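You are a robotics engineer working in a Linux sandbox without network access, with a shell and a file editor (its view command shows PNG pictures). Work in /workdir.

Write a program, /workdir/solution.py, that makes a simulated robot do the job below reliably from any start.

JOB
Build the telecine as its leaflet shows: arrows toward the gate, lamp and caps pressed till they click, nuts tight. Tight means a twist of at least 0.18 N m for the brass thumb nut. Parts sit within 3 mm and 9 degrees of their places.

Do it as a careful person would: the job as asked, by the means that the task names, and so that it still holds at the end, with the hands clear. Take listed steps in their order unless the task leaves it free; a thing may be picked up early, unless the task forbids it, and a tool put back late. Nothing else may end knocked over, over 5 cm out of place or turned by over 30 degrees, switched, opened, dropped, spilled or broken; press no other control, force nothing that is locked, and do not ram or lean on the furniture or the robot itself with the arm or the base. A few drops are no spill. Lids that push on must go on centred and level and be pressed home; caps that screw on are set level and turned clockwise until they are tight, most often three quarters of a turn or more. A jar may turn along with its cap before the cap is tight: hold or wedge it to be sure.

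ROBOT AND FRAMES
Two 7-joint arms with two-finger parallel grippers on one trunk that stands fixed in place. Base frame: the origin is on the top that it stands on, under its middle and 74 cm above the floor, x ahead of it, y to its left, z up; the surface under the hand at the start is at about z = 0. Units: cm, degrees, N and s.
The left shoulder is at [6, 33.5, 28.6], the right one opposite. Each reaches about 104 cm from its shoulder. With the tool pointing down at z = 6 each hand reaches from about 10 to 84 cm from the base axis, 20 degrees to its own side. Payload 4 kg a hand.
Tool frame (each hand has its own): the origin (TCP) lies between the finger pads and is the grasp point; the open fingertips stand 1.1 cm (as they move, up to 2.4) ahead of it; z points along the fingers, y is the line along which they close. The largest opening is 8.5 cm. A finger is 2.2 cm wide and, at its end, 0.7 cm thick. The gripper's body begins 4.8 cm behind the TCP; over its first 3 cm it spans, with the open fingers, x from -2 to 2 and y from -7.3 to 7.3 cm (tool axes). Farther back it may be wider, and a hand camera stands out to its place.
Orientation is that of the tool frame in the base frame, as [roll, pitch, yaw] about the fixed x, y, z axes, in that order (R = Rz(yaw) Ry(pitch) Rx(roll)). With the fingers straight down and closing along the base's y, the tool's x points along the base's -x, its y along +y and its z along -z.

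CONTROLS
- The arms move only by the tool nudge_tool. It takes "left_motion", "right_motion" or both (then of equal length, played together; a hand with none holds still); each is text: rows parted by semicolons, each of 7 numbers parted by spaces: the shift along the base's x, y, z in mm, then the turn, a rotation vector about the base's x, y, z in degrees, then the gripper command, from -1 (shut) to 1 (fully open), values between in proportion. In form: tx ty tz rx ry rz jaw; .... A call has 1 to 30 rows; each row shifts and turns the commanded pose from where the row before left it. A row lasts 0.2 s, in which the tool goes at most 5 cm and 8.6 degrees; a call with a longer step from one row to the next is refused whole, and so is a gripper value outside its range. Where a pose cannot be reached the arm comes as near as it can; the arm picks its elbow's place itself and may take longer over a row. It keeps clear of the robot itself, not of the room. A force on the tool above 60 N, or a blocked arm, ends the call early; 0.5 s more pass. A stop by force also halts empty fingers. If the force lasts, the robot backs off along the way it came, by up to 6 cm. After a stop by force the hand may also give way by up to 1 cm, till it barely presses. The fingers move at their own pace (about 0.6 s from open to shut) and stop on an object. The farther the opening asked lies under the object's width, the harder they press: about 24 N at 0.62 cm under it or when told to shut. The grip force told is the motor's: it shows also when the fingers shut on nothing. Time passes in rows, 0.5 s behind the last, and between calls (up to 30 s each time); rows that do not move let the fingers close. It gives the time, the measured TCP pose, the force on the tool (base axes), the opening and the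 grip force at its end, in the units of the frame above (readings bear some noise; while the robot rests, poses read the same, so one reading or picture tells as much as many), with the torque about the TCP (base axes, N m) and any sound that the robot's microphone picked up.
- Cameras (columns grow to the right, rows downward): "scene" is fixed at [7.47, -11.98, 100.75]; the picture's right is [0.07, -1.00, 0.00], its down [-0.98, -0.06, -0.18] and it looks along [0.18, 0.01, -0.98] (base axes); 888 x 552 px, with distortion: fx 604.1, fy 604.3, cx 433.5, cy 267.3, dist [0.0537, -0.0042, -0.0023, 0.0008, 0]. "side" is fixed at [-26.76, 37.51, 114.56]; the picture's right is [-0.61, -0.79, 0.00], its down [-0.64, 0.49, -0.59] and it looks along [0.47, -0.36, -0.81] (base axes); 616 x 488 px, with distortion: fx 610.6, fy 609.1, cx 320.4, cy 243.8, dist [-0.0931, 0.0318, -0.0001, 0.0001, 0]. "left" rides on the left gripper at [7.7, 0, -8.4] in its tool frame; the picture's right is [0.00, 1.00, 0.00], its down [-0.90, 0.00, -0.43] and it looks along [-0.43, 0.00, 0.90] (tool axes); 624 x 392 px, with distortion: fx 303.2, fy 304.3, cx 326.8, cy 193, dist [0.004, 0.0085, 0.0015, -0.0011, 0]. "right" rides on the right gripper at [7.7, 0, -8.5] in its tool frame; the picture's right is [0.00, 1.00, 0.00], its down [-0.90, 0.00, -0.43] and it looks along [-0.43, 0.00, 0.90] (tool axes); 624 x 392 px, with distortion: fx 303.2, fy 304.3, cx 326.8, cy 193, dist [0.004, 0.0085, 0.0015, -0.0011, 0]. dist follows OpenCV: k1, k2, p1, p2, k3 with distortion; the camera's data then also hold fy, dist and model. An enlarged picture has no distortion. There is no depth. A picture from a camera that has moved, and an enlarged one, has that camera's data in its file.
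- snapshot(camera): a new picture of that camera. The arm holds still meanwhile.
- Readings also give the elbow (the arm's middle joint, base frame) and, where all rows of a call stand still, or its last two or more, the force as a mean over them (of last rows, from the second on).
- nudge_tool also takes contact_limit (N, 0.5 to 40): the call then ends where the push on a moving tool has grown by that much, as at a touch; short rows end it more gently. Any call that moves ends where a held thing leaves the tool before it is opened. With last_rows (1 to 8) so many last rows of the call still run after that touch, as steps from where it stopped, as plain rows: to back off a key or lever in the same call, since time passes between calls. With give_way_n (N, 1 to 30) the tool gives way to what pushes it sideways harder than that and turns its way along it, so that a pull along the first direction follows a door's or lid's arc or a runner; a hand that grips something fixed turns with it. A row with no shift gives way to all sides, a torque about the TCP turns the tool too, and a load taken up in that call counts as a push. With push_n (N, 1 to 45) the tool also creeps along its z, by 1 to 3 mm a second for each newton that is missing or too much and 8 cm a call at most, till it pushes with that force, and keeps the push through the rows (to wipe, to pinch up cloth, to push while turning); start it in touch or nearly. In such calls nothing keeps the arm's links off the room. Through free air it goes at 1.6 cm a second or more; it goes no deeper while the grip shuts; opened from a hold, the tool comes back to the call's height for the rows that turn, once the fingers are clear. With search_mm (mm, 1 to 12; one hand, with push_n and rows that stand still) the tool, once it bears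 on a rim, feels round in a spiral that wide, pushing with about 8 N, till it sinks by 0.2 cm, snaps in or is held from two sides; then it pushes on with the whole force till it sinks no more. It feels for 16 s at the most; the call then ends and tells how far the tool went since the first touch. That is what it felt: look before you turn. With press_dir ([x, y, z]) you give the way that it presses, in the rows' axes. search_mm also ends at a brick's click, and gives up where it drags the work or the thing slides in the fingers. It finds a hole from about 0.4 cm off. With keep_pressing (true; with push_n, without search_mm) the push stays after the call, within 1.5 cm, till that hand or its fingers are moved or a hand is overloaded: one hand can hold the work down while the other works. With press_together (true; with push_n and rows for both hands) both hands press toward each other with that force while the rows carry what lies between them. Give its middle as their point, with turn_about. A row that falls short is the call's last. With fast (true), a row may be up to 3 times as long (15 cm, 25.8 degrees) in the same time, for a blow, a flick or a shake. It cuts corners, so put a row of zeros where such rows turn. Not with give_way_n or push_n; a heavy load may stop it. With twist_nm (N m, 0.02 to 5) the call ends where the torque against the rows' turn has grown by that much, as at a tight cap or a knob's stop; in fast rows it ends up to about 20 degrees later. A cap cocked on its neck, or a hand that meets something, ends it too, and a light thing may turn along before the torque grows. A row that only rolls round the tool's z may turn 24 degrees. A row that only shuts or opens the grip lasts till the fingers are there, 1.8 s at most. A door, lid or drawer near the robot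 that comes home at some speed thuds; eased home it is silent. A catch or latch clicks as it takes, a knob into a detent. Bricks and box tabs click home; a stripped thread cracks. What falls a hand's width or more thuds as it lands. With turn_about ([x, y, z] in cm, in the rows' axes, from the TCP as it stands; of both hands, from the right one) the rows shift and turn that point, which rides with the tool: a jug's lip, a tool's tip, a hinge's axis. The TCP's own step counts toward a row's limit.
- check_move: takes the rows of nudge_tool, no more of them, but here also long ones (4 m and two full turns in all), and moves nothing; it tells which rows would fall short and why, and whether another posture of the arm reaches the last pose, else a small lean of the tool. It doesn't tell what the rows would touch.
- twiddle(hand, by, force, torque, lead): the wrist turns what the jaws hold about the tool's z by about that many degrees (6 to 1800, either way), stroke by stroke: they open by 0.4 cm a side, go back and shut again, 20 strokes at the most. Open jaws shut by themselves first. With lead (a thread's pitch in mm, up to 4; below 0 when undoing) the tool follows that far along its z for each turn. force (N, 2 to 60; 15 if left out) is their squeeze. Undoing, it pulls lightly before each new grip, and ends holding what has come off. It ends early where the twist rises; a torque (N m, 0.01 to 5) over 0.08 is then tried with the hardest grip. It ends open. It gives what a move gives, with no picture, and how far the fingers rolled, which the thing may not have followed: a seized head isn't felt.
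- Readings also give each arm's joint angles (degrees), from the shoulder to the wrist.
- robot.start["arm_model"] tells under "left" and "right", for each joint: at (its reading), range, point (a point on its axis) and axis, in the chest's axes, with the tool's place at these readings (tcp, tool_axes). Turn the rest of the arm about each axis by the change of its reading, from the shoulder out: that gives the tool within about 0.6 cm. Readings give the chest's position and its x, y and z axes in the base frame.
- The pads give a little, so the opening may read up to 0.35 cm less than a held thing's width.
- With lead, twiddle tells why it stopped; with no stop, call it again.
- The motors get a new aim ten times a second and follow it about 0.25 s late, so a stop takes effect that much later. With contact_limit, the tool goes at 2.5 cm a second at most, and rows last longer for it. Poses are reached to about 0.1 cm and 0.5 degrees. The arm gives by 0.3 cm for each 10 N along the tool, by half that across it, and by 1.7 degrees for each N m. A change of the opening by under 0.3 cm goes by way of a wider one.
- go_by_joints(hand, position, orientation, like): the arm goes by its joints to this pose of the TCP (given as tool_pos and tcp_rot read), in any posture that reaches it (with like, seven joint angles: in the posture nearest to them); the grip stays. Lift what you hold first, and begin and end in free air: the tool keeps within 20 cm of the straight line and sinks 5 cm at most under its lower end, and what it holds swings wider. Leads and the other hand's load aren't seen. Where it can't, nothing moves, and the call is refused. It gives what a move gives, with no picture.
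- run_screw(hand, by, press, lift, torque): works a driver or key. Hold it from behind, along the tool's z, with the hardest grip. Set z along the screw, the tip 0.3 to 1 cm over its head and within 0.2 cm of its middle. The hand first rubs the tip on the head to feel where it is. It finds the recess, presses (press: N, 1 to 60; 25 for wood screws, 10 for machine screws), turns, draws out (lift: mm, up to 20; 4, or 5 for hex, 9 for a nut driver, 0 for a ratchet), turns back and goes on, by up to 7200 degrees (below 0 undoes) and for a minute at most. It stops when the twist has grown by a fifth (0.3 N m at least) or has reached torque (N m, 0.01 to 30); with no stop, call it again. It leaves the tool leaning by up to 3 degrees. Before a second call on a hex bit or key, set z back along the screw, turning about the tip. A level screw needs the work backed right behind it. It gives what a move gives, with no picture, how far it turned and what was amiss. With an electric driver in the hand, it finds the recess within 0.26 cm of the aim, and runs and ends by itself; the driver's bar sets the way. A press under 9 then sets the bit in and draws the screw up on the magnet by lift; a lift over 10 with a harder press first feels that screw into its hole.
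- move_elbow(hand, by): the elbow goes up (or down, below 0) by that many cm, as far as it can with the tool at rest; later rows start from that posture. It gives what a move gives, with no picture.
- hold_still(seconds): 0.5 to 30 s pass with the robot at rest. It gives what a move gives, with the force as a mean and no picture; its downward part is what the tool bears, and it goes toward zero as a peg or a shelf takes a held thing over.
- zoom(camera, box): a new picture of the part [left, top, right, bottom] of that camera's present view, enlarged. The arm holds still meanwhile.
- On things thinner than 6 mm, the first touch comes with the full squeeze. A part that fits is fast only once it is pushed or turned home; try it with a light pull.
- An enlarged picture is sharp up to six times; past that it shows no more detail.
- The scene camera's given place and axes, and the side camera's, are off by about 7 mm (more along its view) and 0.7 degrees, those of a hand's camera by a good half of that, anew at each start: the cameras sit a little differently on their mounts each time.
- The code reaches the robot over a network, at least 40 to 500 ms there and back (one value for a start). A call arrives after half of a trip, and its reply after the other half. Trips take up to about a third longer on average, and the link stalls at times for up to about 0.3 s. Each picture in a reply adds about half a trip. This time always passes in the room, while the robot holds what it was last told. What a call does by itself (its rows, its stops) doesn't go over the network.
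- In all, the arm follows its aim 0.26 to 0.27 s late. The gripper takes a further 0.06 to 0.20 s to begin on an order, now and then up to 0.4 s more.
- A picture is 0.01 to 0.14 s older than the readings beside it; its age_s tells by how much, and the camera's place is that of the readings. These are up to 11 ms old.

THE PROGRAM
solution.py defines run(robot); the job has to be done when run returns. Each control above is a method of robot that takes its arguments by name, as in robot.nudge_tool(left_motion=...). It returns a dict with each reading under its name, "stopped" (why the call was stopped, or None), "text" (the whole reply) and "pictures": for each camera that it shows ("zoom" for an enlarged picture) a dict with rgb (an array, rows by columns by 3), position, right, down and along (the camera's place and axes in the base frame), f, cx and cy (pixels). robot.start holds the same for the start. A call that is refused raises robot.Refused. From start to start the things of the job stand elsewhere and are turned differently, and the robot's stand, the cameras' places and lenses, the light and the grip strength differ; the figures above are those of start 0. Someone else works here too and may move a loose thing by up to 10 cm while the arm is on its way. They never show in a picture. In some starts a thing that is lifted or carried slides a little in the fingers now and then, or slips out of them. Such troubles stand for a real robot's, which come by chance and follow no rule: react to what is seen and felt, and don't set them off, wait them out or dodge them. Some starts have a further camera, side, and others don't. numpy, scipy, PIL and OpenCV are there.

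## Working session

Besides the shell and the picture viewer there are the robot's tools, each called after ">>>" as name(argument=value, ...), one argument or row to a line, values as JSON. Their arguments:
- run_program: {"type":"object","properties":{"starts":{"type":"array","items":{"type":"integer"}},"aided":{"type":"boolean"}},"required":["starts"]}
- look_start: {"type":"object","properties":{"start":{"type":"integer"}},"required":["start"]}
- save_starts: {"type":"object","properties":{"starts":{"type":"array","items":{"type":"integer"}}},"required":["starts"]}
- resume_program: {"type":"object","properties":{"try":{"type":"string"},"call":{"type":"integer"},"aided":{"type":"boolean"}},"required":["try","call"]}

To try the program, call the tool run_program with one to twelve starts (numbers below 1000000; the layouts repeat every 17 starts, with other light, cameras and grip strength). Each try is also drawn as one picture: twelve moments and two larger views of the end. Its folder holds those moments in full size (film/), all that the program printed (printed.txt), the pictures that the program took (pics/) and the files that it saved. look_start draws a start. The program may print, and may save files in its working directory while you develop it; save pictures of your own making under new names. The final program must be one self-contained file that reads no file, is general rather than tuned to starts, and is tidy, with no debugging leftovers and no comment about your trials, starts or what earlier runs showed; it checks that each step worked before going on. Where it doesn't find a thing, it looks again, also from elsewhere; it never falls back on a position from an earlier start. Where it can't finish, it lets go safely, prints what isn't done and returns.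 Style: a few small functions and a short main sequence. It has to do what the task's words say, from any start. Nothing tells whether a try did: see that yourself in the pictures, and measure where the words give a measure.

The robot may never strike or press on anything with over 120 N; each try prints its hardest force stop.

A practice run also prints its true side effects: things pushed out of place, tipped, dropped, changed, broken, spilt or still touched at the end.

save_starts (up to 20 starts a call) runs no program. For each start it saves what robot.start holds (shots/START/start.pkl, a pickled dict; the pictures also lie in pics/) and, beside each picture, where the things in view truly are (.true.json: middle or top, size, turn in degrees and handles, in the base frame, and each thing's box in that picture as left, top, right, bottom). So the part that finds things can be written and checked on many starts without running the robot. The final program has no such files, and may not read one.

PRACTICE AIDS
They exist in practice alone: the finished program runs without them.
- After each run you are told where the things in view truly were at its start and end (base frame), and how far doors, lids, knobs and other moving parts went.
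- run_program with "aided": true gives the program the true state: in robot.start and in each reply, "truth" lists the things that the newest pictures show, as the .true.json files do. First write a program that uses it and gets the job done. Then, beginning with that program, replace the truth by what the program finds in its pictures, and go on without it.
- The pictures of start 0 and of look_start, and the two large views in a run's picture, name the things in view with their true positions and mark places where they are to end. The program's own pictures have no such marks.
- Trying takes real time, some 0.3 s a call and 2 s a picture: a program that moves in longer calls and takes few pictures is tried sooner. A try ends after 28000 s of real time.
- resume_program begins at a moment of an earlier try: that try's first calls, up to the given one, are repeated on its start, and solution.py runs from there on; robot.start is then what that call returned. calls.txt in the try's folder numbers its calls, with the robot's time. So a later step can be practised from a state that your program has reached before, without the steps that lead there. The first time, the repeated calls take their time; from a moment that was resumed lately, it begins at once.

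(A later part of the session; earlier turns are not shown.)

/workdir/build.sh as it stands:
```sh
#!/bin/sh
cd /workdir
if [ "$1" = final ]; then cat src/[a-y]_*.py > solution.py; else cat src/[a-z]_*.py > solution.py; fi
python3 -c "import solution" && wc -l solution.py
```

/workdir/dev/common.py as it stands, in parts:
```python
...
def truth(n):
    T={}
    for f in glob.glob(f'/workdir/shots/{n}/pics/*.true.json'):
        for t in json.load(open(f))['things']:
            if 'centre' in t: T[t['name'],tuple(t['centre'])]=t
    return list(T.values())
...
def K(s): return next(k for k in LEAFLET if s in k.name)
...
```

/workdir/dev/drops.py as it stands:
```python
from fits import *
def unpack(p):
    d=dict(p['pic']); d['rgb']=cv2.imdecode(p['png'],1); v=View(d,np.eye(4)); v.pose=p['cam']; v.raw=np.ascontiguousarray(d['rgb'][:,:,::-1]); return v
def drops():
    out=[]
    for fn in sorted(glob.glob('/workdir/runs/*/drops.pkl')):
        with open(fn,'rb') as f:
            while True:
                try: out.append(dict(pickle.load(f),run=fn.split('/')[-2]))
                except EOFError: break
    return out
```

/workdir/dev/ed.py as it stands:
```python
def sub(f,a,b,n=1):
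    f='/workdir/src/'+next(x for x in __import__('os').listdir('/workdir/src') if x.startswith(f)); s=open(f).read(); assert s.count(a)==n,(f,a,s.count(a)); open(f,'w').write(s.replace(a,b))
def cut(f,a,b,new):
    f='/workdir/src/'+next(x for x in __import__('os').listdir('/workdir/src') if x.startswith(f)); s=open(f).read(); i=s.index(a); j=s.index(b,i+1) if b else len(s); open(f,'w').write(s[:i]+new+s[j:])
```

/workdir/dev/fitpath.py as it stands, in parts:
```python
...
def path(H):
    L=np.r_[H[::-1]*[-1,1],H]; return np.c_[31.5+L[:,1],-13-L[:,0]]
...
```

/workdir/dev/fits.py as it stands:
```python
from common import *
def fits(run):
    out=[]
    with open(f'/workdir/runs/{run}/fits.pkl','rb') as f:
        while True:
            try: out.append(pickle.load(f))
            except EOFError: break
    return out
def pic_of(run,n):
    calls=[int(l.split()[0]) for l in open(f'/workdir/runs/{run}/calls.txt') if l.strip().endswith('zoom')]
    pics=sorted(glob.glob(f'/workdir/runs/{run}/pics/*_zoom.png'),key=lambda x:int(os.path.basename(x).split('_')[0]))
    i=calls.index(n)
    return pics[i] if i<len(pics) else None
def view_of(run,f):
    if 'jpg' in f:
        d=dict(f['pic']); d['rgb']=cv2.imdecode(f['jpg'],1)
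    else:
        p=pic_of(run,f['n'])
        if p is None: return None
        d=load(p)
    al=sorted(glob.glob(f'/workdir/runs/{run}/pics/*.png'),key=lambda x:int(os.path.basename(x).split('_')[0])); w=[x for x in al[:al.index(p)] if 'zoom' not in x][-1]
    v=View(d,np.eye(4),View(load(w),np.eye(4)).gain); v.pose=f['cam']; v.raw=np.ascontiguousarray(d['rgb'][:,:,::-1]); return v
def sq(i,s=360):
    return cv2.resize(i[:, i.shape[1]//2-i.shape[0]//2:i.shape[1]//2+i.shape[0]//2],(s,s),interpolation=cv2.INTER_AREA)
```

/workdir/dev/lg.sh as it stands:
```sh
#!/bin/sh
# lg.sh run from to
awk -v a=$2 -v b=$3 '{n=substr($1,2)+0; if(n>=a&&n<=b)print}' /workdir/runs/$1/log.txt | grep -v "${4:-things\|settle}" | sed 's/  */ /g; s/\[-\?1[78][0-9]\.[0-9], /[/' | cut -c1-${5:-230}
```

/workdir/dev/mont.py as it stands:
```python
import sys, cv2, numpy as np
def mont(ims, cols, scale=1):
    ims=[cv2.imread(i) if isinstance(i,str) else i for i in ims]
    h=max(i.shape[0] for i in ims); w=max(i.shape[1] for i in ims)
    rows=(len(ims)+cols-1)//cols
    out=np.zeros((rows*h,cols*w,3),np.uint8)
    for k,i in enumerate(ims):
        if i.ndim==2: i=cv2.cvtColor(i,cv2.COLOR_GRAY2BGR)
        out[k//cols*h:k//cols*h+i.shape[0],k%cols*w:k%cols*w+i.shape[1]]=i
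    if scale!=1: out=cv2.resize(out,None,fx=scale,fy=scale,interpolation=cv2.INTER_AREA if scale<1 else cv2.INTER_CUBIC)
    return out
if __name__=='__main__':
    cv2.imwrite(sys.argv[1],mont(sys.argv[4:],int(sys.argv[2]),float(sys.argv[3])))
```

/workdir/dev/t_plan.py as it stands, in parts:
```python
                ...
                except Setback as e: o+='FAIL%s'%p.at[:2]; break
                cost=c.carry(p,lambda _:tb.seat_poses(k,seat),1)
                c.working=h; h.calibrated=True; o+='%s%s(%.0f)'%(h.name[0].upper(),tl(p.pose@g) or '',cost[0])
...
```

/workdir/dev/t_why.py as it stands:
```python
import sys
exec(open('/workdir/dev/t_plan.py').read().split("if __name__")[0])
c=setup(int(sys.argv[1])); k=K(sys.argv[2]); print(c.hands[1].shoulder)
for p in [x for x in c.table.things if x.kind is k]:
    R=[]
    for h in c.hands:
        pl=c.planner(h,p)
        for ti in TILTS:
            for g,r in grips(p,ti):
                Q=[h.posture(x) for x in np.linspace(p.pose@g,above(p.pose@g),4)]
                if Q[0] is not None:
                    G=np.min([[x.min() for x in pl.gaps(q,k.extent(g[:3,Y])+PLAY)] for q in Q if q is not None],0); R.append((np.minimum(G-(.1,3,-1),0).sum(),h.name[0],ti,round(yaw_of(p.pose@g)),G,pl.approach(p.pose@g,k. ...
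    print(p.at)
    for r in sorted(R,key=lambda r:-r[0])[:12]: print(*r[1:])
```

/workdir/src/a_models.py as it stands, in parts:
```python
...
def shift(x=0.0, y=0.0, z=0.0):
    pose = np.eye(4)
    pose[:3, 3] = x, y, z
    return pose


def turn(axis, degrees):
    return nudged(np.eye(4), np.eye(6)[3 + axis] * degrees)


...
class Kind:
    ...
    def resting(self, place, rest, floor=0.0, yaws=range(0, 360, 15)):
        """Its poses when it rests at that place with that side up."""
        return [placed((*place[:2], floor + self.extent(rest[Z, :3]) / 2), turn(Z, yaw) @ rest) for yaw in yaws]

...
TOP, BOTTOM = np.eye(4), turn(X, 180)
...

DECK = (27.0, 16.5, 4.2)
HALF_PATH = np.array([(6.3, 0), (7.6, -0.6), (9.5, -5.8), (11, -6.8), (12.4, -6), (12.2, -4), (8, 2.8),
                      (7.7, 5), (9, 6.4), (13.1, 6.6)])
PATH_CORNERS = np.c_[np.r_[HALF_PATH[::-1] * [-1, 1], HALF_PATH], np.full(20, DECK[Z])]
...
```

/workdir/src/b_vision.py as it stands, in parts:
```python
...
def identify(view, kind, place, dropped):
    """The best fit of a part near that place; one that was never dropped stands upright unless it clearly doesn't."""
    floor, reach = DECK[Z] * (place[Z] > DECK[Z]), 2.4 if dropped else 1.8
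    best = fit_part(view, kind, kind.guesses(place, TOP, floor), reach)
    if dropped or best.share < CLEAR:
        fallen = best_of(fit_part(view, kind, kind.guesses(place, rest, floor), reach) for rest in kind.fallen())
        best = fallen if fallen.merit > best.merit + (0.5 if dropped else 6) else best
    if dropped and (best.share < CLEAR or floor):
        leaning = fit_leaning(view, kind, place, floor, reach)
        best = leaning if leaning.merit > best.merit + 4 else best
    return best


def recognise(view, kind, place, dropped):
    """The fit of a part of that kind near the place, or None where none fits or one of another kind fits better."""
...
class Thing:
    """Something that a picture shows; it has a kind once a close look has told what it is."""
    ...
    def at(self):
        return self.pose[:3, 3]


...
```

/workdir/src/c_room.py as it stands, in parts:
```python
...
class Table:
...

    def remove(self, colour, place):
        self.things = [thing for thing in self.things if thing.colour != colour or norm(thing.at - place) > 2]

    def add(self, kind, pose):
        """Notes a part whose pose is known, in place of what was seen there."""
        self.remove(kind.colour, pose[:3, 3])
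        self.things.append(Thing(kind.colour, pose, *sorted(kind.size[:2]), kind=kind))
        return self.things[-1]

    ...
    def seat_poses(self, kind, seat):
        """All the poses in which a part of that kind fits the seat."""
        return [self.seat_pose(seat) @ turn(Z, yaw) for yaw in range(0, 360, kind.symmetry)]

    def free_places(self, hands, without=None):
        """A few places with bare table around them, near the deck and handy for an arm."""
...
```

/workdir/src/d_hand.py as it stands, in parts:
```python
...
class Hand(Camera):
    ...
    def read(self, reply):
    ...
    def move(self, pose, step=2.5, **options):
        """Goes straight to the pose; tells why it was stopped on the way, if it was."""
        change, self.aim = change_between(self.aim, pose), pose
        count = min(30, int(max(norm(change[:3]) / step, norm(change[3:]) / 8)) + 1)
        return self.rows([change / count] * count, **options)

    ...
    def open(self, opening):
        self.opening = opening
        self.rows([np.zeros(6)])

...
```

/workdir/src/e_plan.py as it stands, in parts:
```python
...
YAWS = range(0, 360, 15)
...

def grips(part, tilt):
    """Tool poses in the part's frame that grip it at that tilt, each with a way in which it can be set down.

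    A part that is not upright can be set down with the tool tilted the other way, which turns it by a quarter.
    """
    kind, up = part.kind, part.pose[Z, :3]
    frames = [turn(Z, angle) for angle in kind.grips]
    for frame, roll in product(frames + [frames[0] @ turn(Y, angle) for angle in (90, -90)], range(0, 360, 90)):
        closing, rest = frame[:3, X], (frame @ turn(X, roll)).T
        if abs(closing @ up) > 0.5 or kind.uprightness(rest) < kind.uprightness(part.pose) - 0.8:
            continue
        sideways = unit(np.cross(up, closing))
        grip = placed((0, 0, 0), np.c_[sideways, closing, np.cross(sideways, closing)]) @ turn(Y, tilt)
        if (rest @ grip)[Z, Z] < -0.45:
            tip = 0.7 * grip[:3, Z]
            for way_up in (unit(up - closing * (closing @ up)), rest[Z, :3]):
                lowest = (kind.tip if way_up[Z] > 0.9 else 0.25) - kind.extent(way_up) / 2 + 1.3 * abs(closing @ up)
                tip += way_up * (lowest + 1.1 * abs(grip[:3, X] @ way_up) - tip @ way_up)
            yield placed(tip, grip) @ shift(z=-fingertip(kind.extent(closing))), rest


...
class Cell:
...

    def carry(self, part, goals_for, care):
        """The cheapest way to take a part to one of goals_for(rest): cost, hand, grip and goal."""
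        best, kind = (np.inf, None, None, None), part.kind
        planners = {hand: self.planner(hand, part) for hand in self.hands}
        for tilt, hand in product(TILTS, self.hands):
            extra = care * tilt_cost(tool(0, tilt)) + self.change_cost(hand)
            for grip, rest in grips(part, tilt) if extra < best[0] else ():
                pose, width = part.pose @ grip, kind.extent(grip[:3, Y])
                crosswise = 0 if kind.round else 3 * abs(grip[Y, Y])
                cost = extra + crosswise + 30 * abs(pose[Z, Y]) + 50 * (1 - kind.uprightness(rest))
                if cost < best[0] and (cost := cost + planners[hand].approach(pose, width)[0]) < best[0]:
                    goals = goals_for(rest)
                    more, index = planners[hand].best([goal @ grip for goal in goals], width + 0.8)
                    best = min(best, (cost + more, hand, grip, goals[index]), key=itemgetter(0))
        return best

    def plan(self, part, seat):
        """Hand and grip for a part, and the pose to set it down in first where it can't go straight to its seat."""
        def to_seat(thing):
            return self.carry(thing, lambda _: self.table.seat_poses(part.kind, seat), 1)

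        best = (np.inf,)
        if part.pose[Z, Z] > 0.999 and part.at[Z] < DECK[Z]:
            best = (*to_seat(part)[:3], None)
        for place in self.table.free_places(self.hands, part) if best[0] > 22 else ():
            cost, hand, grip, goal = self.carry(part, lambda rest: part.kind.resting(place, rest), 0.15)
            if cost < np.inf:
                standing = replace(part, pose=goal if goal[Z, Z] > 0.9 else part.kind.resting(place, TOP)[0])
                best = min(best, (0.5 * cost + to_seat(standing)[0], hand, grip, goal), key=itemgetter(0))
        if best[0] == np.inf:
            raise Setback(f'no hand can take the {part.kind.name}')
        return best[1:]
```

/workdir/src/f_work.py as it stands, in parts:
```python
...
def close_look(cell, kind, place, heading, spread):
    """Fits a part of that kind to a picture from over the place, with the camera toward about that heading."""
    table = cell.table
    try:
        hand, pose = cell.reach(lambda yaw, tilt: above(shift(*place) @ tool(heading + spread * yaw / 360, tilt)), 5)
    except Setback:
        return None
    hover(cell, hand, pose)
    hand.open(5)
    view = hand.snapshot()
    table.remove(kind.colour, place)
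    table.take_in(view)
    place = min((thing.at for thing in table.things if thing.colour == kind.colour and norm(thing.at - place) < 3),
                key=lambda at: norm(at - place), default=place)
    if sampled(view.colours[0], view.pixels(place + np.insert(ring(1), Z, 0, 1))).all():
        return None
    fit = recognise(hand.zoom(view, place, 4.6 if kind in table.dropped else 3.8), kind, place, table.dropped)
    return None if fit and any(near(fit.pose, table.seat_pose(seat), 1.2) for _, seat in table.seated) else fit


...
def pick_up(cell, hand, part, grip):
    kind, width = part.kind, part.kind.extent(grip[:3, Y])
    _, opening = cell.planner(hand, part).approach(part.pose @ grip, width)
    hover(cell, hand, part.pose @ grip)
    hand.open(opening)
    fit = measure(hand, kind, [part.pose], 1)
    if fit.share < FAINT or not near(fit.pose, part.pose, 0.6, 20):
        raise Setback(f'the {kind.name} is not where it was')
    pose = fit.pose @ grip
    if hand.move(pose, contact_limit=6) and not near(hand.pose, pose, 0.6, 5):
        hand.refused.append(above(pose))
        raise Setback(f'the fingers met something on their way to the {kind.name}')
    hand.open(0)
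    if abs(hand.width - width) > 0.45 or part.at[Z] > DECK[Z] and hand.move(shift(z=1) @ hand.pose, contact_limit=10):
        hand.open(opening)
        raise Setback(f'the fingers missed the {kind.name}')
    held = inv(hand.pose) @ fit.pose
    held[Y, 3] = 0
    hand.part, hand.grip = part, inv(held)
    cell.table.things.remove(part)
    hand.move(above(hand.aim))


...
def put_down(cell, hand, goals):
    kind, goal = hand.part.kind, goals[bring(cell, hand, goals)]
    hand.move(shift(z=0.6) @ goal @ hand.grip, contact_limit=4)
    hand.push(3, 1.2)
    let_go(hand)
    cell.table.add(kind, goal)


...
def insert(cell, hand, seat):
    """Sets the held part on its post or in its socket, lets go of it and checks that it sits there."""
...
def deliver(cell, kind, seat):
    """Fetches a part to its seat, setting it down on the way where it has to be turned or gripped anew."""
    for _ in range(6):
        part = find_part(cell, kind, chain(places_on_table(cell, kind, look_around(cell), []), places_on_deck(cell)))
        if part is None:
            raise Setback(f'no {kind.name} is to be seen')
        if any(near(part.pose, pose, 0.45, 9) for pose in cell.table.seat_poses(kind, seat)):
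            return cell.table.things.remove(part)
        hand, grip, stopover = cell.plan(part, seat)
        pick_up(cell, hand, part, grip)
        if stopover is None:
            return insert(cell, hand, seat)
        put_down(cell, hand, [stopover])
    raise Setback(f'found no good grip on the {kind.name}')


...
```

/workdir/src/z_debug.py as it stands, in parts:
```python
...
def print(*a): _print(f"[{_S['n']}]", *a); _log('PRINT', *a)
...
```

```bash
cd /workdir && python3 dev/t_why.py 6 red; cat dev/common.py; ls runs/016_start108/pics | head -5;  ls runs/016_start108/pics | wc -l
```

```text
[  6.01 -33.    28.6 ]
[22.4 20.2  2. ]
l -10 -27 [ 0.82 12.85 15.81] (np.float64(4.005047470128653), np.float64(5.699999999999999)) [ 36.  29.   0. 140.  -4.  21.  -5.] [ 35.  11.   0. 131.  -2.  49.  -7.]
l 20 63 [ 2.01  9.35 14.57] (np.float64(5.586529546990198), np.float64(2.5)) [  64.   31.    0.  142.   41.   25. -166.] [  67.   12.    0.  133.   20.   50. -145.]
l -20 -117 [ 1.58 10.38 14.57] (np.float64(3.959985115808479), np.float64(2.500000000000001)) [ 64.  31.   0. 142.  41.  25.  14.] [ 67.  12.   0. 133.  20.  50.  35.]
l -20 -27 [ 0.72 14.55 13.99] (np.float64(3.4127466648114675), np.float64(5.699999999999999)) [ 34.  34.   0. 131.  -4.  36.  -3.] [ 34.  19.   0. 121.  -3.  59.  -5.]
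l -30 -27 [ 0.6  14.58 11.01] (np.float64(3.3137923535878904), np.float64(5.699999999999999)) [ 33.  40.   0. 122.  -4.  48.  -3.] [ 33.  28.   0. 112.  -3.  70.  -4.]
l -40 63 [ 2.47  9.2  10.51] (np.float64(3.976672793182795), np.float64(2.5)) [-13.  43.   0. 141. -54.  38.   4.] [-19.  23.   0. 133. -31.  59. -19.]
l -40 -27 [ 0.36 14.63  5.28] (np.float64(3.9078165821895103), np.float64(5.699999999999999)) [ 32.  47.   0. 113.  -4.  60.  -2.] [ 32.  36.   0. 103.  -3.  81.  -3.]
l -50 63 [1.6  9.36 7.37] (np.float64(3.7614591443590846), np.float64(2.5)) [-19.  50.   0. 135. -48.  46.   5.] [-25.  32.   0. 128. -31.  67. -13.]
r 0 63 [ 2.32  8.18 13.5 ] (np.float64(4.015111357151516), np.float64(2.5)) [ 73.  50.   0.  82.  -0.  49. -10.] [ 73.  41.   0.  76.  -0.  63. -10.]
r 0 153 [ 0.93  4.6  10.98] (np.float64(5.71756659375732), np.float64(5.699999999999999)) [73. 50.  0. 82. -0. 49. 80.] [73. 41.  0. 76. -0. 63. 80.]
r 0 -27 [ 0.93  9.   16.11] (np.float64(4.05187422566576), np.float64(5.699999999999999)) [  73.   50.    0.   82.   -0.   49. -100.] [  73.   41.    0.   76.   -0.   63. -100.]
r 10 63 [ 2.38  8.35 14.03] (np.float64(3.8850603746512364), np.float64(2.5)) [ 74.  44.   0.  95.   4.  31. -14.] [ 74.  34.   0.  92.   3.  45. -13.]
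import sys,json,glob,pickle,time,os,cv2,numpy as np
sys.path.insert(0,'/workdir/dev')
np.set_printoptions(suppress=True,precision=2,linewidth=200)
for _f in sorted(glob.glob('/workdir/src/[a-y]_*.py')): exec(compile(open(_f).read(),_f,'exec'))
from mont import mont
def load(f):
    d=json.load(open(f[:-4]+'.json')); d['rgb']=cv2.imread(f)[:,:,::-1].copy(); return d
def truth(n):
    T={}
    for f in glob.glob(f'/workdir/shots/{n}/pics/*.true.json'):
        for t in json.load(open(f))['things']:
            if 'centre' in t: T[t['name'],tuple(t['centre'])]=t
    return list(T.values())
def yaw_of(T): return np.degrees(np.arctan2(T[1,0],T[0,0]))
KIND={k.name:k for k in LEAFLET}
def K(s): return next(k for k in LEAFLET if s in k.name)
def draw(view,edges,pose,im=None,col=(255,0,255),text=None):
    im=np.ascontiguousarray(view.rgb[:,:,::-1]).astype(np.uint8) if im is None else im
    for p in view.outline(edges,pose)[1]: cv2.circle(im,tuple(int(v) for v in p*16),16,col,-1,cv2.LINE_AA,4)
    if text: cv2.putText(im,text,(5,25),0,.8,(0,255,255),2)
    return im
000_left.json
000_left.png
000_right.json
000_right.png
000_scene.json
556
```

```bash
cd /workdir && grep -n 'pla(22,18\|pla(2[123],1[789]' runs/016_start108/log.txt | head -3 | cut -c1-300; ls runs/016_start108/pics | grep png | tr '\n' ' ' | cut -c1-300; grep -n 'snapshot\|zoom' runs/016_start108/calls.txt | head -3
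```

```text
296:[280 490]     things ora(16,-35,4.0) blu(38,-15,2.6) pla(27,-28,2.0) ora(8,-23,3.9) gre(16,-19,3.1) pla(34,-3,2.6) pla(34,9,2.6) pla(32,39,5.8) pla(24,-22,1.8) red(22,21,2.6) bra(34,23,2.5) bra(35,15,2.0) pla(22,18,4.2)
357:[345 791]     things pla(34,9,2.6) red(22,21,2.6) bra(35,15,2.0) pla(22,18,4.2) ora(16,-35,4.0) ora(8,-23,3.9) gre(16,-19,3.1) blu(38,-15,2.6) pla(34,-3,2.6) pla(32,39,5.8) pla(27,-28,2.0) pla(24,-22,1.8) pla(23,39,6.0)
361:[350 801]     things pla(22,18,4.2) ora(16,-35,4.0) ora(8,-23,3.9) gre(16,-19,3.1) blu(38,-15,2.6) pla(34,-3,2.6) pla(27,-28,2.0) pla(24,-22,1.8) pla(23,39,6.0) red(22,21,3.6) bra(35,14,2.6) pla(34,9,2.8) pla(32,39,6.0)
000_left.png 000_right.png 000_scene.png 000_side.png 006_scene.png 007_zoom.png 010_right.png 012_right.png 015_right.png 017_right.png 020_right.png 023_scene.png 024_zoom.png 025_scene.png 026_scene.png 032_right.png 033_zoom.png 037_right.png 038_zoom.png 047_right.png 048_right.png 049_zoom.png
4:4 29.1 s snapshot
5:5 29.7 s zoom
7:7 35.3 s snapshot
```

```bash
cd /workdir && ls runs/016_start108/pics | grep png | grep '^28[0-2]\|^279\|^45[0-2]\|^476\|^480'; cat dev/mont.py; python3 - <<'EOF'
import sys; sys.path.insert(0,'dev')
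import cv2,glob,numpy as np
fs=[glob.glob(f'runs/016_start108/pics/{n}_*.png')[0] for n in (280,476,480)]
ims=[cv2.resize(cv2.imread(f),(624,392)) for f in fs]
cv2.imwrite('/tmp/a.png',np.hstack(ims))
EOF
```

```text
280_right.png
281_zoom.png
282_scene.png
import sys, cv2, numpy as np
def mont(ims, cols, scale=1):
    ims=[cv2.imread(i) if isinstance(i,str) else i for i in ims]
    h=max(i.shape[0] for i in ims); w=max(i.shape[1] for i in ims)
    rows=(len(ims)+cols-1)//cols
    out=np.zeros((rows*h,cols*w,3),np.uint8)
    for k,i in enumerate(ims):
        if i.ndim==2: i=cv2.cvtColor(i,cv2.COLOR_GRAY2BGR)
        out[k//cols*h:k//cols*h+i.shape[0],k%cols*w:k%cols*w+i.shape[1]]=i
    if scale!=1: out=cv2.resize(out,None,fx=scale,fy=scale,interpolation=cv2.INTER_AREA if scale<1 else cv2.INTER_CUBIC)
    return out
if __name__=='__main__':
    cv2.imwrite(sys.argv[1],mont(sys.argv[4:],int(sys.argv[2]),float(sys.argv[3])))Traceback (most recent call last):
  File "<stdin>", line 3, in <module>
IndexError: list index out of range
```

View /tmp/a.png

```text
The path /tmp/a.png does not exist. Please provide a valid path.
```

```bash
cd /workdir && ls runs/016_start108/pics | grep png | tr '\n' ' ' | grep -o '27[0-9]_.*29[0-9]_[a-z]*\|44[0-9]_.*46[0-9]_[a-z]*'; dev/lg.sh 016_start108 272 282 'best_of' 260; python3 dev/mont.py /tmp/a.png 2 0.9 runs/016_start108/pics/282_scene.png runs/016_start108/pics/45[0-9]_left.png
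```

```text
271_right.png 273_right.png 275_right.png 280_right.png 281_zoom.png 282_scene.png 286_right.png 287_zoom.png 292_right.png 293_zoom
[272 472] . r lift/move [33.8, 22.68, 5.32] [-9.9, 134.9] F [-0.2, -0.6, 0.1] w 3.36 0.0 
[273 474] . r lift/move [34.5, 22.05, 15.06] [-9.9, 134.9] F [-0.7, 0.4, -0.3] w 3.36 0.0 
[274 474] things ora(16,-35,4.0) blu(38,-15,2.6) pla(27,-28,2.0) bra!(34,23,2.5) red(23,21,1.9) ora(8,-23,3.9) bra(34,14,2.6) gre(16,-19,3.1) pla(34,-3,2.6) pla(34,9,2.6) pla(32,39,5.8) pla(24,-22,1.8) pla(23,39,6.0)
[275 480] . r swing/swing [34.75, -12.28, 30.02] [-0.5, 11.6] F [0.2, 0.7, -0.5] w 3.36 0.1 q[ 34. 6. 3. 102. -5. 70. -18.]
[276 485] . r swing/swing [34.96, -46.55, 45.04] [0.0, -114.9] F [0.3, -0.7, -0.1] w 3.36 0.0 q[-13. 1. 12. 79. -0. 100. -89.]
[277 489] . l swing/swing [33.45, 22.96, 14.98] [-0.2, 59.9] F [-0.1, -1.2, 0.0] w 5.03 0.1 q[ 20. 12. 0. 127. 0. 41. -80.]
[279 490] . l close_look/open [33.5, 22.97, 15.01] [-0.2, 60.0] F [0.9, 0.0, 0.7] w 5.03 0.1 
[280 490] things ora(16,-35,4.0) blu(38,-15,2.6) pla(27,-28,2.0) ora(8,-23,3.9) gre(16,-19,3.1) pla(34,-3,2.6) pla(34,9,2.6) pla(32,39,5.8) pla(24,-22,1.8) red(22,21,2.6) bra(34,23,2.5) bra(35,15,2.0) pla(22,18,4.2)
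[281 490] fit identify brass thumb nut 13.3 0.97 [33.65 23.12 0.7 ] y6.5 t0.0 up [0. 0. 1.]
[281 490] SEEN brass thumb nut [33.74 23.27 1.4 ] -> [33.65 23.12 0.7 ] y6.5 t0.0 [0. 0. 1.] 13.3 0.97 TRUE ([33.7, 23.0, 0.7], 41.0, 0)
[281 490] PLAN brass thumb nut left [33.65 23.12 2.71] y51.5 t0.0 -> None
[282 493] . l swing/swing [33.61, 23.12, 15.01] [-0.2, 51.6] F [-0.5, 0.2, 0.4] w 5.03 0.1 q[ 19. 12. -1. 127. 1. 41. -72.][ WARN:0@0.028] global loadsave.cpp:275 findDecoder imread_('runs/016_start108/pics/45[0-9]_left.png'): can't open/read file: check file path/integrity
Traceback (most recent call last):
  File "/workdir/dev/mont.py", line 13, in <module>
    cv2.imwrite(sys.argv[1],mont(sys.argv[4:],int(sys.argv[2]),float(sys.argv[3])))
                            ~~~~^^^^^^^^^^^^^^^^^^^^^^^^^^^^^^^^^^^^^^^^^^^^^^^^^^
  File "/workdir/dev/mont.py", line 4, in mont
    h=max(i.shape[0] for i in ims); w=max(i.shape[1] for i in ims)
  File "/workdir/dev/mont.py", line 4, in <genexpr>
    h=max(i.shape[0] for i in ims); w=max(i.shape[1] for i in ims)
          ^^^^^^^
AttributeError: 'NoneType' object has no attribute 'shape'
```

View /tmp/a.png

```text
The path /tmp/a.png does not exist. Please provide a valid path.
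```

```bash
cd /workdir && dev/lg.sh 016_start103 606 740 'things\|best_of\|swing\|open\|lift' 220 | head -50; ls runs/016_start103/pics | tail -3; ls runs/016_start103; cat dev/t_fall.py
```

```text
[607 1186] . r pick_up/move [24.47, -35.31, 14.97] [20.0, 38.2] F [-0.5, -0.6, -0.5] w 1.7 24.9 
[609 1190] . r deliver/pick_up [39.79, -5.94, 15.04] [20.8, 33.1] F [-0.1, -0.5, -0.1] w 3.21 0.2 
[609 1190] PRINT INJECT black roller cap [40. -6. 15.]
[610 1191] PRINT Setback: the black roller cap has slipped out.
[633 1220] fit identify black roller cap -inf 0.00 [31.27 -5.21 5. ] y0.1 t0.0 up [0. 0. 1.]
[633 1220] fit fit_leaning black roller cap -inf 0.00 [31.57 -5.26 5.64] y-15.6 t-44.3 up [-0.7 0.2 -0.7] d [ -0.05 0.01 0.08 -11.29 -2.85 -19.01]
[633 1220] SEEN black roller cap [30.18 -7.05 5.4 ] -> None TRUE ([39.5, -6.6, 7.7], -86.0, 0)
[638 1228] fit identify black roller cap -inf 0.00 [29.65 -8.84 5. ] y9.8 t0.0 up [0. 0. 1.]
[638 1228] fit fit_leaning black roller cap -inf 0.00 [28.9 -8.73 5.35] y-76.3 t74.2 up [ 1. -0.2 -0.1] d [ -0.01 -0.03 0.1 162.75 -9.16 -18.24]
[638 1228] SEEN black roller cap [30.18 -7.05 5.4 ] -> None TRUE ([39.5, -6.6, 7.7], -86.0, 0)
[643 1239] fit identify black roller cap -inf 0.00 [30.63 -4.72 5. ] y9.8 t0.0 up [0. 0. 1.]
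[643 1239] fit fit_leaning black roller cap -inf 0.00 [30.72 -5.56 5.36] y76.1 t18.7 up [ 0.3 0.9 -0.3] d [ 0.05 -0.09 -0.11 130.98 -5.1 -53.11]
[643 1239] SEEN black roller cap [30.18 -7.05 5.4 ] -> None TRUE ([39.5, -6.6, 7.7], -86.0, 0)
[648 1244] fit identify black roller cap -inf 0.00 [32.06 -9.91 5. ] y8.9 t0.0 up [0. 0. 1.]
[648 1244] fit fit_leaning black roller cap -inf 0.00 [ 31.92 -10.1 5.16] y-147.6 t-54.7 up [-0.8 0.4 -0.4] d [ -0.06 -0.08 -0.37 5.78 -47.35 16.24]
[648 1244] fit identify steel sprocket -inf 0.00 [ 30.34 -12.93 5.4 ] y86.0 t0.0 up [0. 0. 1.]
[648 1244] fit fit_leaning steel sprocket -inf 0.00 [ 30.5 -10.73 6.35] y33.6 t27.7 up [ 0.5 -0.4 -0.8] d [ 0.06 -0.01 0.04 -2.84 3.96 -16.08]
[648 1244] fit identify white guide roller -7.6 0.44 [ 30.71 -11.77 5.4 ] y10.5 t0.0 up [0. 0. 1.]
[648 1244] SEEN black roller cap [ 30.42 -11.07 5.4 ] -> [ 30.91 -12.08 5.05] y-14.8 t0.0 [0. 1. 0.] 0.3 0.63 TRUE ([39.5, -6.6, 7.7], -86.0, 0)
[653 1254] fit identify black roller cap -inf 0.00 [29.2 -9.49 5. ] y-1.3 t0.0 up [0. 0. 1.]
[653 1254] fit fit_leaning black roller cap -inf 0.00 [28.8 -9.27 5.29] y70.4 t20.5 up [ 0.3 0.9 -0.2] d [ -0.79 0.1 -0.06 -46.87 68.78 59.97]
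[653 1254] SEEN black roller cap [ 30.42 -11.07 5.4 ] -> None TRUE ([39.5, -6.6, 7.7], -86.0, 0)
[658 1264] fit identify black roller cap -inf 0.00 [31.46 -9.09 5. ] y3.9 t0.0 up [0. 0. 1.]
[658 1264] fit fit_leaning black roller cap -inf 0.00 [ 29.96 -13.3 5.41] y66.9 t50.8 up [ 0.8 -0.6 0.3] d [ -1.03 -4.17 0.03 -12.23 46.58 76.67]
[658 1264] SEEN black roller cap [ 30.42 -11.07 5.4 ] -> None TRUE ([39.5, -6.6, 7.7], -86.0, 0)
[664 1269] fit identify black roller cap -inf 0.00 [ 28.96 -13.25 5. ] y10.0 t0.0 up [0. 0. 1.]
[664 1269] fit fit_leaning black roller cap -inf 0.00 [ 29.84 -13.22 5.39] y-15.0 t68.7 up [0.9 0.1 0.4] d [-0.06 0.05 -0.01 -7.89 11.72 -5.88]
[664 1269] SEEN black roller cap [ 30.91 -12.08 5.05] -> None TRUE ([39.5, -6.6, 7.7], -86.0, 0)
[669 1276] fit identify black roller cap -inf 0.00 [ 30.55 -13.93 5. ] y-0.9 t0.0 up [0. 0. 1.]
[669 1276] fit fit_leaning black roller cap -inf 0.00 [ 30.81 -13.97 5.31] y83.7 t-59.1 up [-0.9 -0.5 -0.1] d [ 0.02 0. -0.13 138.71 35.03 23.19]
[669 1276] SEEN black roller cap [ 30.91 -12.08 5.05] -> None TRUE ([39.5, -6.6, 7.7], -86.0, 0)
[674 1287] fit identify black roller cap -inf 0.00 [ 29.27 -12.56 5. ] y10.1 t0.0 up [0. 0. 1.]
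[674 1287] fit fit_leaning black roller cap -inf 0.00 [ 29.3 -12.61 5.39] y94.8 t57.6 up [ 0.8 -0.5 0.1] d [ 0.12 -0.23 0.12 -167.87 -44.58 19.01]
[674 1287] SEEN black roller cap [ 30.91 -12.08 5.05] -> None TRUE ([39.5, -6.6, 7.7], -86.0, 0)
[681 1297] fit identify black roller cap -inf 0.00 [51.32 27.42 0.8 ] y0.1 t0.0 up [0. 0. 1.]
[681 1297] fit fit_leaning black roller cap -inf 0.00 [51.49 27.5 1.35] y-67.7 t15.8 up [ 0.3 0.4 -0.9] d [-0. 0.02 0.05 27.22 36.34 73.25]
[681 1297] SEEN black roller cap [51.78 27.93 1.4 ] -> None TRUE ([39.5, -6.6, 7.7], -86.0, 0)
[686 1304] fit identify black roller cap -inf 0.00 [51.91 27.32 0.8 ] y0.9 t0.0 up [0. 0. 1.]
[686 1304] fit fit_leaning black roller cap -inf 0.00 [51.91 27.53 1.43] y-69.2 t26.4 up [ 0.4 0. -0.9] d [ -0.04 -0. 0.2 -19.08 53.42 115.68]
[686 1304] SEEN black roller cap [51.77 27.97 1.4 ] -> None TRUE ([39.5, -6.6, 7.7], -86.0, 0)
[691 1314] fit identify black roller cap -inf 0.00 [51.11 28.07 0.8 ] y1.1 t0.0 up [0. 0. 1.]
[691 1314] fit fit_leaning black roller cap -inf 0.00 [51.24 27.75 1.39] y165.3 t34.7 up [ 0.6 -0.2 -0.8] d [ -0.02 -0.22 0.04 -76.02 -1.95 -100.55]
[691 1314] SEEN black roller cap [51.8 27.94 1.4 ] -> None TRUE ([39.5, -6.6, 7.7], -86.0, 0)
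[697 1323] fit identify black roller cap -inf 0.00 [ 1.64 13.39 0.8 ] y16.5 t0.0 up [0. 0. 1.]
[697 1323] fit fit_leaning black roller cap -inf 0.00 [ 1.82 13.5 1.42] y-65.3 t-26.5 up [-0.4 0.3 -0.8] d [ 0.02 -0.06 0.07 0.09 -5.48 -1.48]
[697 1323] SEEN black roller cap [ 2.25 13.2 1.4 ] -> None TRUE ([21.1, -4.1, 7.8], -116.0, 0)
[703 1338] fit identify black roller cap -inf 0.00 [ 1.91 12.8 0.8 ] y-8.4 t0.0 up [0. 0. 1.]
[703 1338] fit fit_leaning black roller cap -inf 0.00 [ 1.71 13.36 1.36] y-46.8 t-31.2 up [-0.5 0.3 -0.8] d [ 0.06 -0.02 0.01 -11.45 -0.91 -23.49]
[703 1338] SEEN black roller cap [ 2.29 13.3 1.4 ] -> None TRUE ([21.1, -4.1, 7.8], -116.0, 0)
[708 1350] fit identify black roller cap -inf 0.00 [ 2.66 13.79 0.8 ] y-10.6 t0.0 up [0. 0. 1.]
997_right.png
998_zoom.json
998_zoom.png
calls.txt
film
film.png
fits.pkl
log.txt
pics
printed.txt
solution.py
import sys; sys.path.insert(0,'/workdir/dev')
src=open('/workdir/dev/t_plan.py').read().split("if __name__")[0]; exec(src)
exec(open('/workdir/dev/drops.py').read().replace('from fits import *',''))
from multiprocessing import Pool
from fits import sq
D=drops()
def one(i):
    d=D[i]; k=KIND[d['kind']]; t=d['truth']; rng=np.random.default_rng(i); t0=time.time()
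    o=f"{i} {k.name[:6]} {t['centre']} t{t['tilt']}: "
    if not d['close']: return o+'no close'
    c=setup(int(d['run'].split('start')[1])); tb=c.table; tb.deck=d['deck']; tb.seated=[(KIND[a],next(x for x in KIND[a].seats if x==s)) for a,s in d['seated']]
    tb.things=[x for x in tb.things if x.kind is None]
    for u in d['all']:
        if u['name'] in KIND and 'centre' in u and norm(np.subtract(u['centre'],t['centre']))>.5 and all(norm(u['centre']-tb.seat_pose(s)[:3,3])>1 for _,s in tb.seated) and all(norm(x.at-u['centre'])>1 for x in tb.things):
            tb.things.append(Thing(KIND[u['name']].colour,shift(*u['centre']),min(u['size'][:2]),max(u['size'][:2])+.3))
    w,v=map(unpack,d['close'][0]); v.gain=w.gain; keep=list(tb.things); tb.take_in(w); tb.things=keep
    place=np.r_[t['centre'][:2]+rng.normal(0,.7 if t['centre'][2]>4 else .3,2),5.4 if t['centre'][2]>4 else 1.4]
    P=recognise(v,k,place,{k})
    cv2.imwrite(f'/tmp/fall_{i}.png',sq(v.raw if P is None else draw(v,k.edges,P,v.raw.copy(),text=''),320))
    if P is None: return o+'NOT RECOGNISED'
    o+='err %.1f tilt %.0f (%.0fs) '%(norm(P[:3,3]-t['centre']),np.degrees(np.arccos(np.clip(P[2,2],-1,1))),time.time()-t0)
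    p=tb.add(k,P); seat=k.seats[-1]
    for it in range(5):
        try: h,g,goal=c.plan(p,seat)
        except Setback as e:
            o+='FAIL'; R=[]
            for h in c.hands:
                pl=c.planner(h,p)
                for ti in TILTS:
                    for g,r in grips(p,ti):
                        Q=[h.posture(x) for x in np.linspace(p.pose@g,above(p.pose@g),4)]
                        if all(q is not None for q in Q):
                            G=np.min([[x.min() for x in pl.gaps(q,k.extent(g[:3,Y])+PLAY)] for q in Q],0); R.append((np.minimum(G-(.1,.4,-1),0).sum(),h.name[0],ti,g[:3,1].round(1),round(r[2,2]),G))
            for r in sorted(R,key=lambda r:-r[0])[:3]: o+='\n    '+' '.join(map(str,r[1:]))
            break
        c.working=h; h.calibrated=True; o+=' %s%s'%(h.name[0].upper(),tl(p.pose@g))
        if goal is None: break
        o+='>%d,up%.0f'%(tl(goal@g),goal[2,2]); p.pose=goal@(BOTTOM if k.reversible and goal[2,2]<-.9 else TOP)
    return o+' %.0fs'%(time.time()-t0)
if __name__=='__main__':
    for r in Pool(2).imap(one,list(map(int,sys.argv[1:])) or range(len(D))): print(r,flush=True)
```

```bash
cd /workdir && cat > dev/tmp.py <<'EOF'
exec(open('/workdir/dev/ed.py').read())
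# askew grips
sub('e','def grips(part, tilt):','def grips(part, tilt, angles):')
sub('e','frames = [turn(Z, angle) for angle in kind.grips]','frames = [turn(Z, angle) for angle in angles]')
sub('e','def carry(self, part, goals_for, care):','def carry(self, part, goals_for, angles, care):')
sub('e','in grips(part, tilt) if','in grips(part, tilt, angles) if')
sub('e','crosswise = 0 if kind.round else 3 * abs(grip[Y, Y])','askew = 0 if kind.round else abs(grip[Y, Y]) * (3 + 60 * abs(grip[X, Y]))')
sub('e','extra + crosswise +','extra + askew +')
cut('e','        def to_seat(thing):','            if cost < np.inf:\n                standing','''        def to_seat(thing):
            return self.carry(thing, lambda _: self.table.seat_poses(kind, seat), kind.grips, 1)

        kind, best, upright = part.kind, (np.inf,), part.pose[Z, Z] > 0.999
        if upright and part.at[Z] < DECK[Z]:
            best = (*to_seat(part)[:3], None)
        angles = YAWS if upright and not kind.round else kind.grips
        for place in self.table.free_places(self.hands, part) if best[0] > 22 else ():
            cost, hand, grip, goal = self.carry(part, lambda rest: kind.resting(place, rest), angles, 0.15)
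''')
sub('e','else part.kind.resting(place, TOP)[0]','else kind.resting(place, TOP)[0]')
sub('e',"take the {part.kind.name}","take the {kind.name}")
sub('f','''    if abs(hand.width - width) > 0.45 or part.at[Z] > DECK[Z] and hand.move(shift(z=1) @ hand.pose, contact_limit=10):
''','''    gripped = (width if kind.round else min(kind.size)) - 0.45 < hand.width < width + 0.45
    if not gripped or part.at[Z] > DECK[Z] and hand.move(shift(z=1) @ hand.pose, contact_limit=10):
''')
# ghosts
cut('c','    def remove(self, colour, place):','        self.things.append(Thing(kind','''    def clear(self, place, radius, colour=None):
        """Forgets the things around a place, or only those of one colour."""
        self.things = [thing for thing in self.things
                       if norm(thing.at - place) > radius or colour not in (None, thing.colour)]

    def add(self, kind, pose):
        """Notes a part whose pose is known, in place of what was seen there."""
        self.clear(pose[:3, 3], 2, kind.colour)
''')
sub('f','table.remove(kind.colour, place)','table.clear(place, 5)')
sub('f','put_down(cell, hand, [stopover])','put_down(cell, hand, kind.resting(stopover[:3, 3], stopover, yaws=(0, 10, -10)))')
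# floors
sub('a','DECK = (27.0, 16.5, 4.2)\n','DECK = (27.0, 16.5, 4.2)\nFLOORS = (0, DECK[Z], 6.9)  # what a part may come to rest on: the table, the deck and a seated roller\n')
sub('b','floor, reach = DECK[Z] * (place[Z] > DECK[Z]), 2.4','floor, reach = max(floor for floor in FLOORS if floor < place[Z]), 2.4')
EOF
python3 dev/tmp.py; ./build.sh; sed -i 's/grips(p,ti)/grips(p,ti,YAWS if not k.round and p.pose[2,2]>.999 else k.grips)/' dev/t_why.py dev/t_fall.py; sed -i 's/tb.seat_poses(k,seat),1)/tb.seat_poses(k,seat),k.grips,1)/' dev/t_plan.py; python3 dev/t_why.py 3 blue; python3 dev/t_plan.py 3 10; cat dev/fits.py
```

```text
1449 solution.py
[  6.   -33.02  28.56]
[  5.9 -43.5   1.6]
r -40 -24 [1.14 2.5  0.19] (np.float64(11.24219105967555), np.float64(4.878460969082654)) [-45.  44.   0. 140.  23.  36.  -3.] [-42.  24.   0. 130.  13.  65.   9.]
r -50 -24 [-0.73  2.55 -1.53] (np.float64(inf), np.float64(4.278460969082653)) [-42.  52.   0. 133.  20.  46.  -2.] [-40.  33.   0. 123.  12.  73.   6.]
r -50 6 [1.42 0.8  1.96] (np.float64(24.471624583133025), np.float64(3.5000000000000004)) [-18.  53.   0. 141.  30.  38.  -9.] [-14.  30.   0. 132.  16.  67.   6.]
r -30 -54 [ 1.87  3.22 -3.29] (np.float64(inf), np.float64(4.6444863728670915)) [-68.  38.   0. 143.  14.  30.  -0.] [-67.  17.   0. 132.   7.  61.   7.]
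r -30 -129 [ 1.88  3.14 -3.44] (np.float64(inf), np.float64(4.6012193308819755)) [-114.   38.    0.  143.  -15.   29.    0.] [-116.   17.    0.  132.   -8.   60.   -8.]
r -50 -9 [-1.32  1.9   2.77] (np.float64(inf), np.float64(3.698206736442334)) [-30.  52.   0. 137.  25.  42.  -5.] [-27.  32.   0. 127.  15.  70.   7.]
r -40 -39 [ 1.88  2.72 -4.05] (np.float64(inf), np.float64(4.601219330881976)) [-56.  44.   0. 137.  17.  39.  -1.] [-53.  26.   0. 127.  10.  67.   7.]
l -50 21 [ 1.75 -0.93  0.31] (np.float64(inf), np.float64(3.698206736442333)) [ 71.  83.   0.  26. -52.  76. -76.] [ 67.  74.   0.  26. -50.  85. -81.]
l 50 -159 [ 1.82 -0.93  0.31] (np.float64(inf), np.float64(3.6982067364423346)) [ 71.  83.   0.  26. -52.  76. 104.] [ 67.  74.   0.  26. -50.  85.  99.]
l -40 21 [ 1.84 -1.2   0.39] (inf, np.float64(3.698206736442333)) [ 74.  80.   0.  26. -42.  75. -84.] None
l 40 -159 [ 1.84 -1.2   0.39] (inf, np.float64(3.6982067364423346)) [ 74.  80.   0.  26. -42.  75.  96.] None
r -30 -114 [ 1.87  3.83 -5.29] (np.float64(inf), np.float64(4.6444863728670915)) [-105.   38.    0.  141.   -9.   31.   -0.] [-106.   18.    0.  130.   -5.   61.   -5.]
3 13s stee:R(10) stee:R(6) bras:R-10(13) bras:R(8)+ red:R(9) gree:R-20(24)>[23.  4.]R(7) blue:R-50(inf)>[23.  4.]R(6) oran:R-10(11) oran:L(11) blac:R(9) blac:L(13) whit:R(10) whit:R(7)
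10 23s stee:L-20(24)>[46. 16.]L(7) stee:L(5) bras:L(8) bras:L(5) red:L(8) gree:R(10) blue:R(7) oran:R-10(9) oran:R(7) blac:R(7) blac:R-40(35)>[30. 10.]R(5) whit:R(7) whit:R(6)
from common import *
def fits(run):
    out=[]
    with open(f'/workdir/runs/{run}/fits.pkl','rb') as f:
        while True:
            try: out.append(pickle.load(f))
            except EOFError: break
    return out
def pic_of(run,n):
    calls=[int(l.split()[0]) for l in open(f'/workdir/runs/{run}/calls.txt') if l.strip().endswith('zoom')]
    pics=sorted(glob.glob(f'/workdir/runs/{run}/pics/*_zoom.png'),key=lambda x:int(os.path.basename(x).split('_')[0]))
    i=calls.index(n)
    return pics[i] if i<len(pics) else None
def view_of(run,f):
    if 'jpg' in f:
        d=dict(f['pic']); d['rgb']=cv2.imdecode(f['jpg'],1)
    else:
        p=pic_of(run,f['n'])
        if p is None: return None
        d=load(p)
    al=sorted(glob.glob(f'/workdir/runs/{run}/pics/*.png'),key=lambda x:int(os.path.basename(x).split('_')[0])); w=[x for x in al[:al.index(p)] if 'zoom' not in x][-1]
    v=View(d,np.eye(4),View(load(w),np.eye(4)).gain); v.pose=f['cam']; v.raw=np.ascontiguousarray(d['rgb'][:,:,::-1]); return v
def sq(i,s=360):
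    return cv2.resize(i[:, i.shape[1]//2-i.shape[0]//2:i.shape[1]//2+i.shape[0]//2],(s,s),interpolation=cv2.INTER_AREA)
```

```bash
cd /workdir/dev && cat > tmp.py <<'EOF'
from fits import *
from multiprocessing import Pool
jobs=[]
for run in sorted(os.listdir('/workdir/runs')):
    if run[:3] in ('015','016'):
        for f in fits(run):
            if f['who']=='insert' and f['kind'][:3] in ('ste','ora') and f['share']>.5: jobs.append((run,f))
def one(j):
    run,f=j
    try: v=view_of(run,f)
    except Exception: v=None
    if v is None: return None
    k=K('nut') if f['kind'][0]=='s' else K('cap')
    place=f['pose'][:3,3].copy(); place[2]=k.seats[0][2]
    r=recognise(v,k,place,{k})
    return f"{run} {f['n']} {k.name[:5]} {None if r is None else (round(r.merit,1),round(r.share,2),(r.pose[:3,3]-place).round(1),r.pose[2,:3].round(1))}"
if __name__=='__main__':
    R=[r for r in Pool(2).map(one,jobs) if r]
    print(len(R), sum('black' in r for r in R)); print('\n'.join(r for r in R if 'None' not in r))
EOF
time python3 tmp.py; nproc
```

```text
55 24

2
real	3m38.085s
user	7m9.135s
sys	0m0.690s
```

```bash
cd /workdir && grep -h -o 'Setback: .*' runs/01[3-6]*/printed.txt | sed 's/steel sprocket\|brass thumb nut\|red film gate\|green lens block\|blue lamp block\|orange cleaning roller\|black roller cap\|white guide roller/X/; s/left\|right/H/' | sort | uniq -c | sort -rn; grep -l 'not where it was' runs/*/printed.txt | xargs grep 'not where it was' | head -20; ls runs | tr '\n' ' '
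```

```text
     55 Setback: the X has slipped out.
     35 Setback: no hand can take the X.
      9 Setback: no X is to be seen.
      3 Setback: the fingers missed the X.
      2 Setback: the H hand does not reach down there.
      1 Setback: the X does not go home.
      1 Setback: the H hand cannot set the X down as it holds it.
      1 Setback: the H arm found no way.
runs/012_start0/printed.txt:Trying again: the white guide roller is not where it was.
runs/012_start13/printed.txt:Trying again: the brass thumb nut is not where it was.
runs/013_start3/printed.txt:[142] Trying again: the steel sprocket is not where it was.
runs/013_start3/printed.txt:[228] Trying again: the steel sprocket is not where it was.
runs/013_start3/printed.txt:[269] Trying again: the steel sprocket is not where it was.
runs/013_start3/printed.txt:[310] Trying again: the steel sprocket is not where it was.
runs/013_start3/printed.txt:[345] Trying again: the steel sprocket is not where it was.
runs/013_start3/printed.txt:[387] Trying again: the steel sprocket is not where it was.
runs/013_start3/printed.txt:[423] Trying again: the steel sprocket is not where it was.
002_start0 003_start6 004_start0 005_start0 006_start0 007_start0 008_start0 009_start0 010_start10 010_start27 010_start44 012_start0 012_start11 012_start13 013_start1 013_start10 013_start12 013_start14 013_start15 013_start2 013_start3 013_start4 013_start5 013_start7 013_start8 013_start9 014_start17 014_start18 014_start19 014_start24 014_start28 014_start30 014_start31 014_start32 014_start33 015_start11 015_start13 015_start3 015_start9 016_start102 016_start103 016_start104 016_start105 016_start106 016_start107 016_start108 016_start109 016_start110 016_start112 016_start114 016_start118 
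```

```bash
cd /workdir/dev && cat > tmp.py <<'EOF'
from fits import *
# things whose true place changed without having been handled
for run in sorted(os.listdir('/workdir/runs')):
    if run[:3] not in ('013','014','015','016'): continue
    try: F=fits(run)
    except Exception: continue
    n=int(run.split('start')[1])%17
    T=sum((truth(m) for m in (n,n+17) if os.path.exists(f'/workdir/shots/{m}')),[])
    handled=set(); out=set()
    for f in F:
        for t in f.get('truth') or []:
            if 'centre' in t and t['name'] not in handled:
                d=[norm(np.subtract(u['centre'],t['centre'])) for u in T if u['name']==t['name']]
                if d and 1<min(d)<12 and (t['name'],tuple(t['centre'])) not in out:
                    out.add((t['name'],tuple(t['centre']))); print(run,f['n'],f['who'],f['kind'][:6],t['name'],t['centre'],round(min(d),1))
        if f['who']=='pick_up': handled.add(f['kind'])
EOF
python3 tmp.py | head -40
```

```text
014_start32 210 identify green  black roller cap [47.7, -15.1, 0.8] 4.7
016_start112 104 identify steel  tripod pan bar [26.4, -80.9, 37.6] 3.3
016_start112 115 identify steel  tripod pan bar [26.2, -80.8, 37.5] 3.1
016_start114 444 identify orange black roller cap [45.7, -72.0, 0.8] 1.1
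016_start118 225 identify brass  white guide roller [45.7, 9.8, 1.1] 1.4
```

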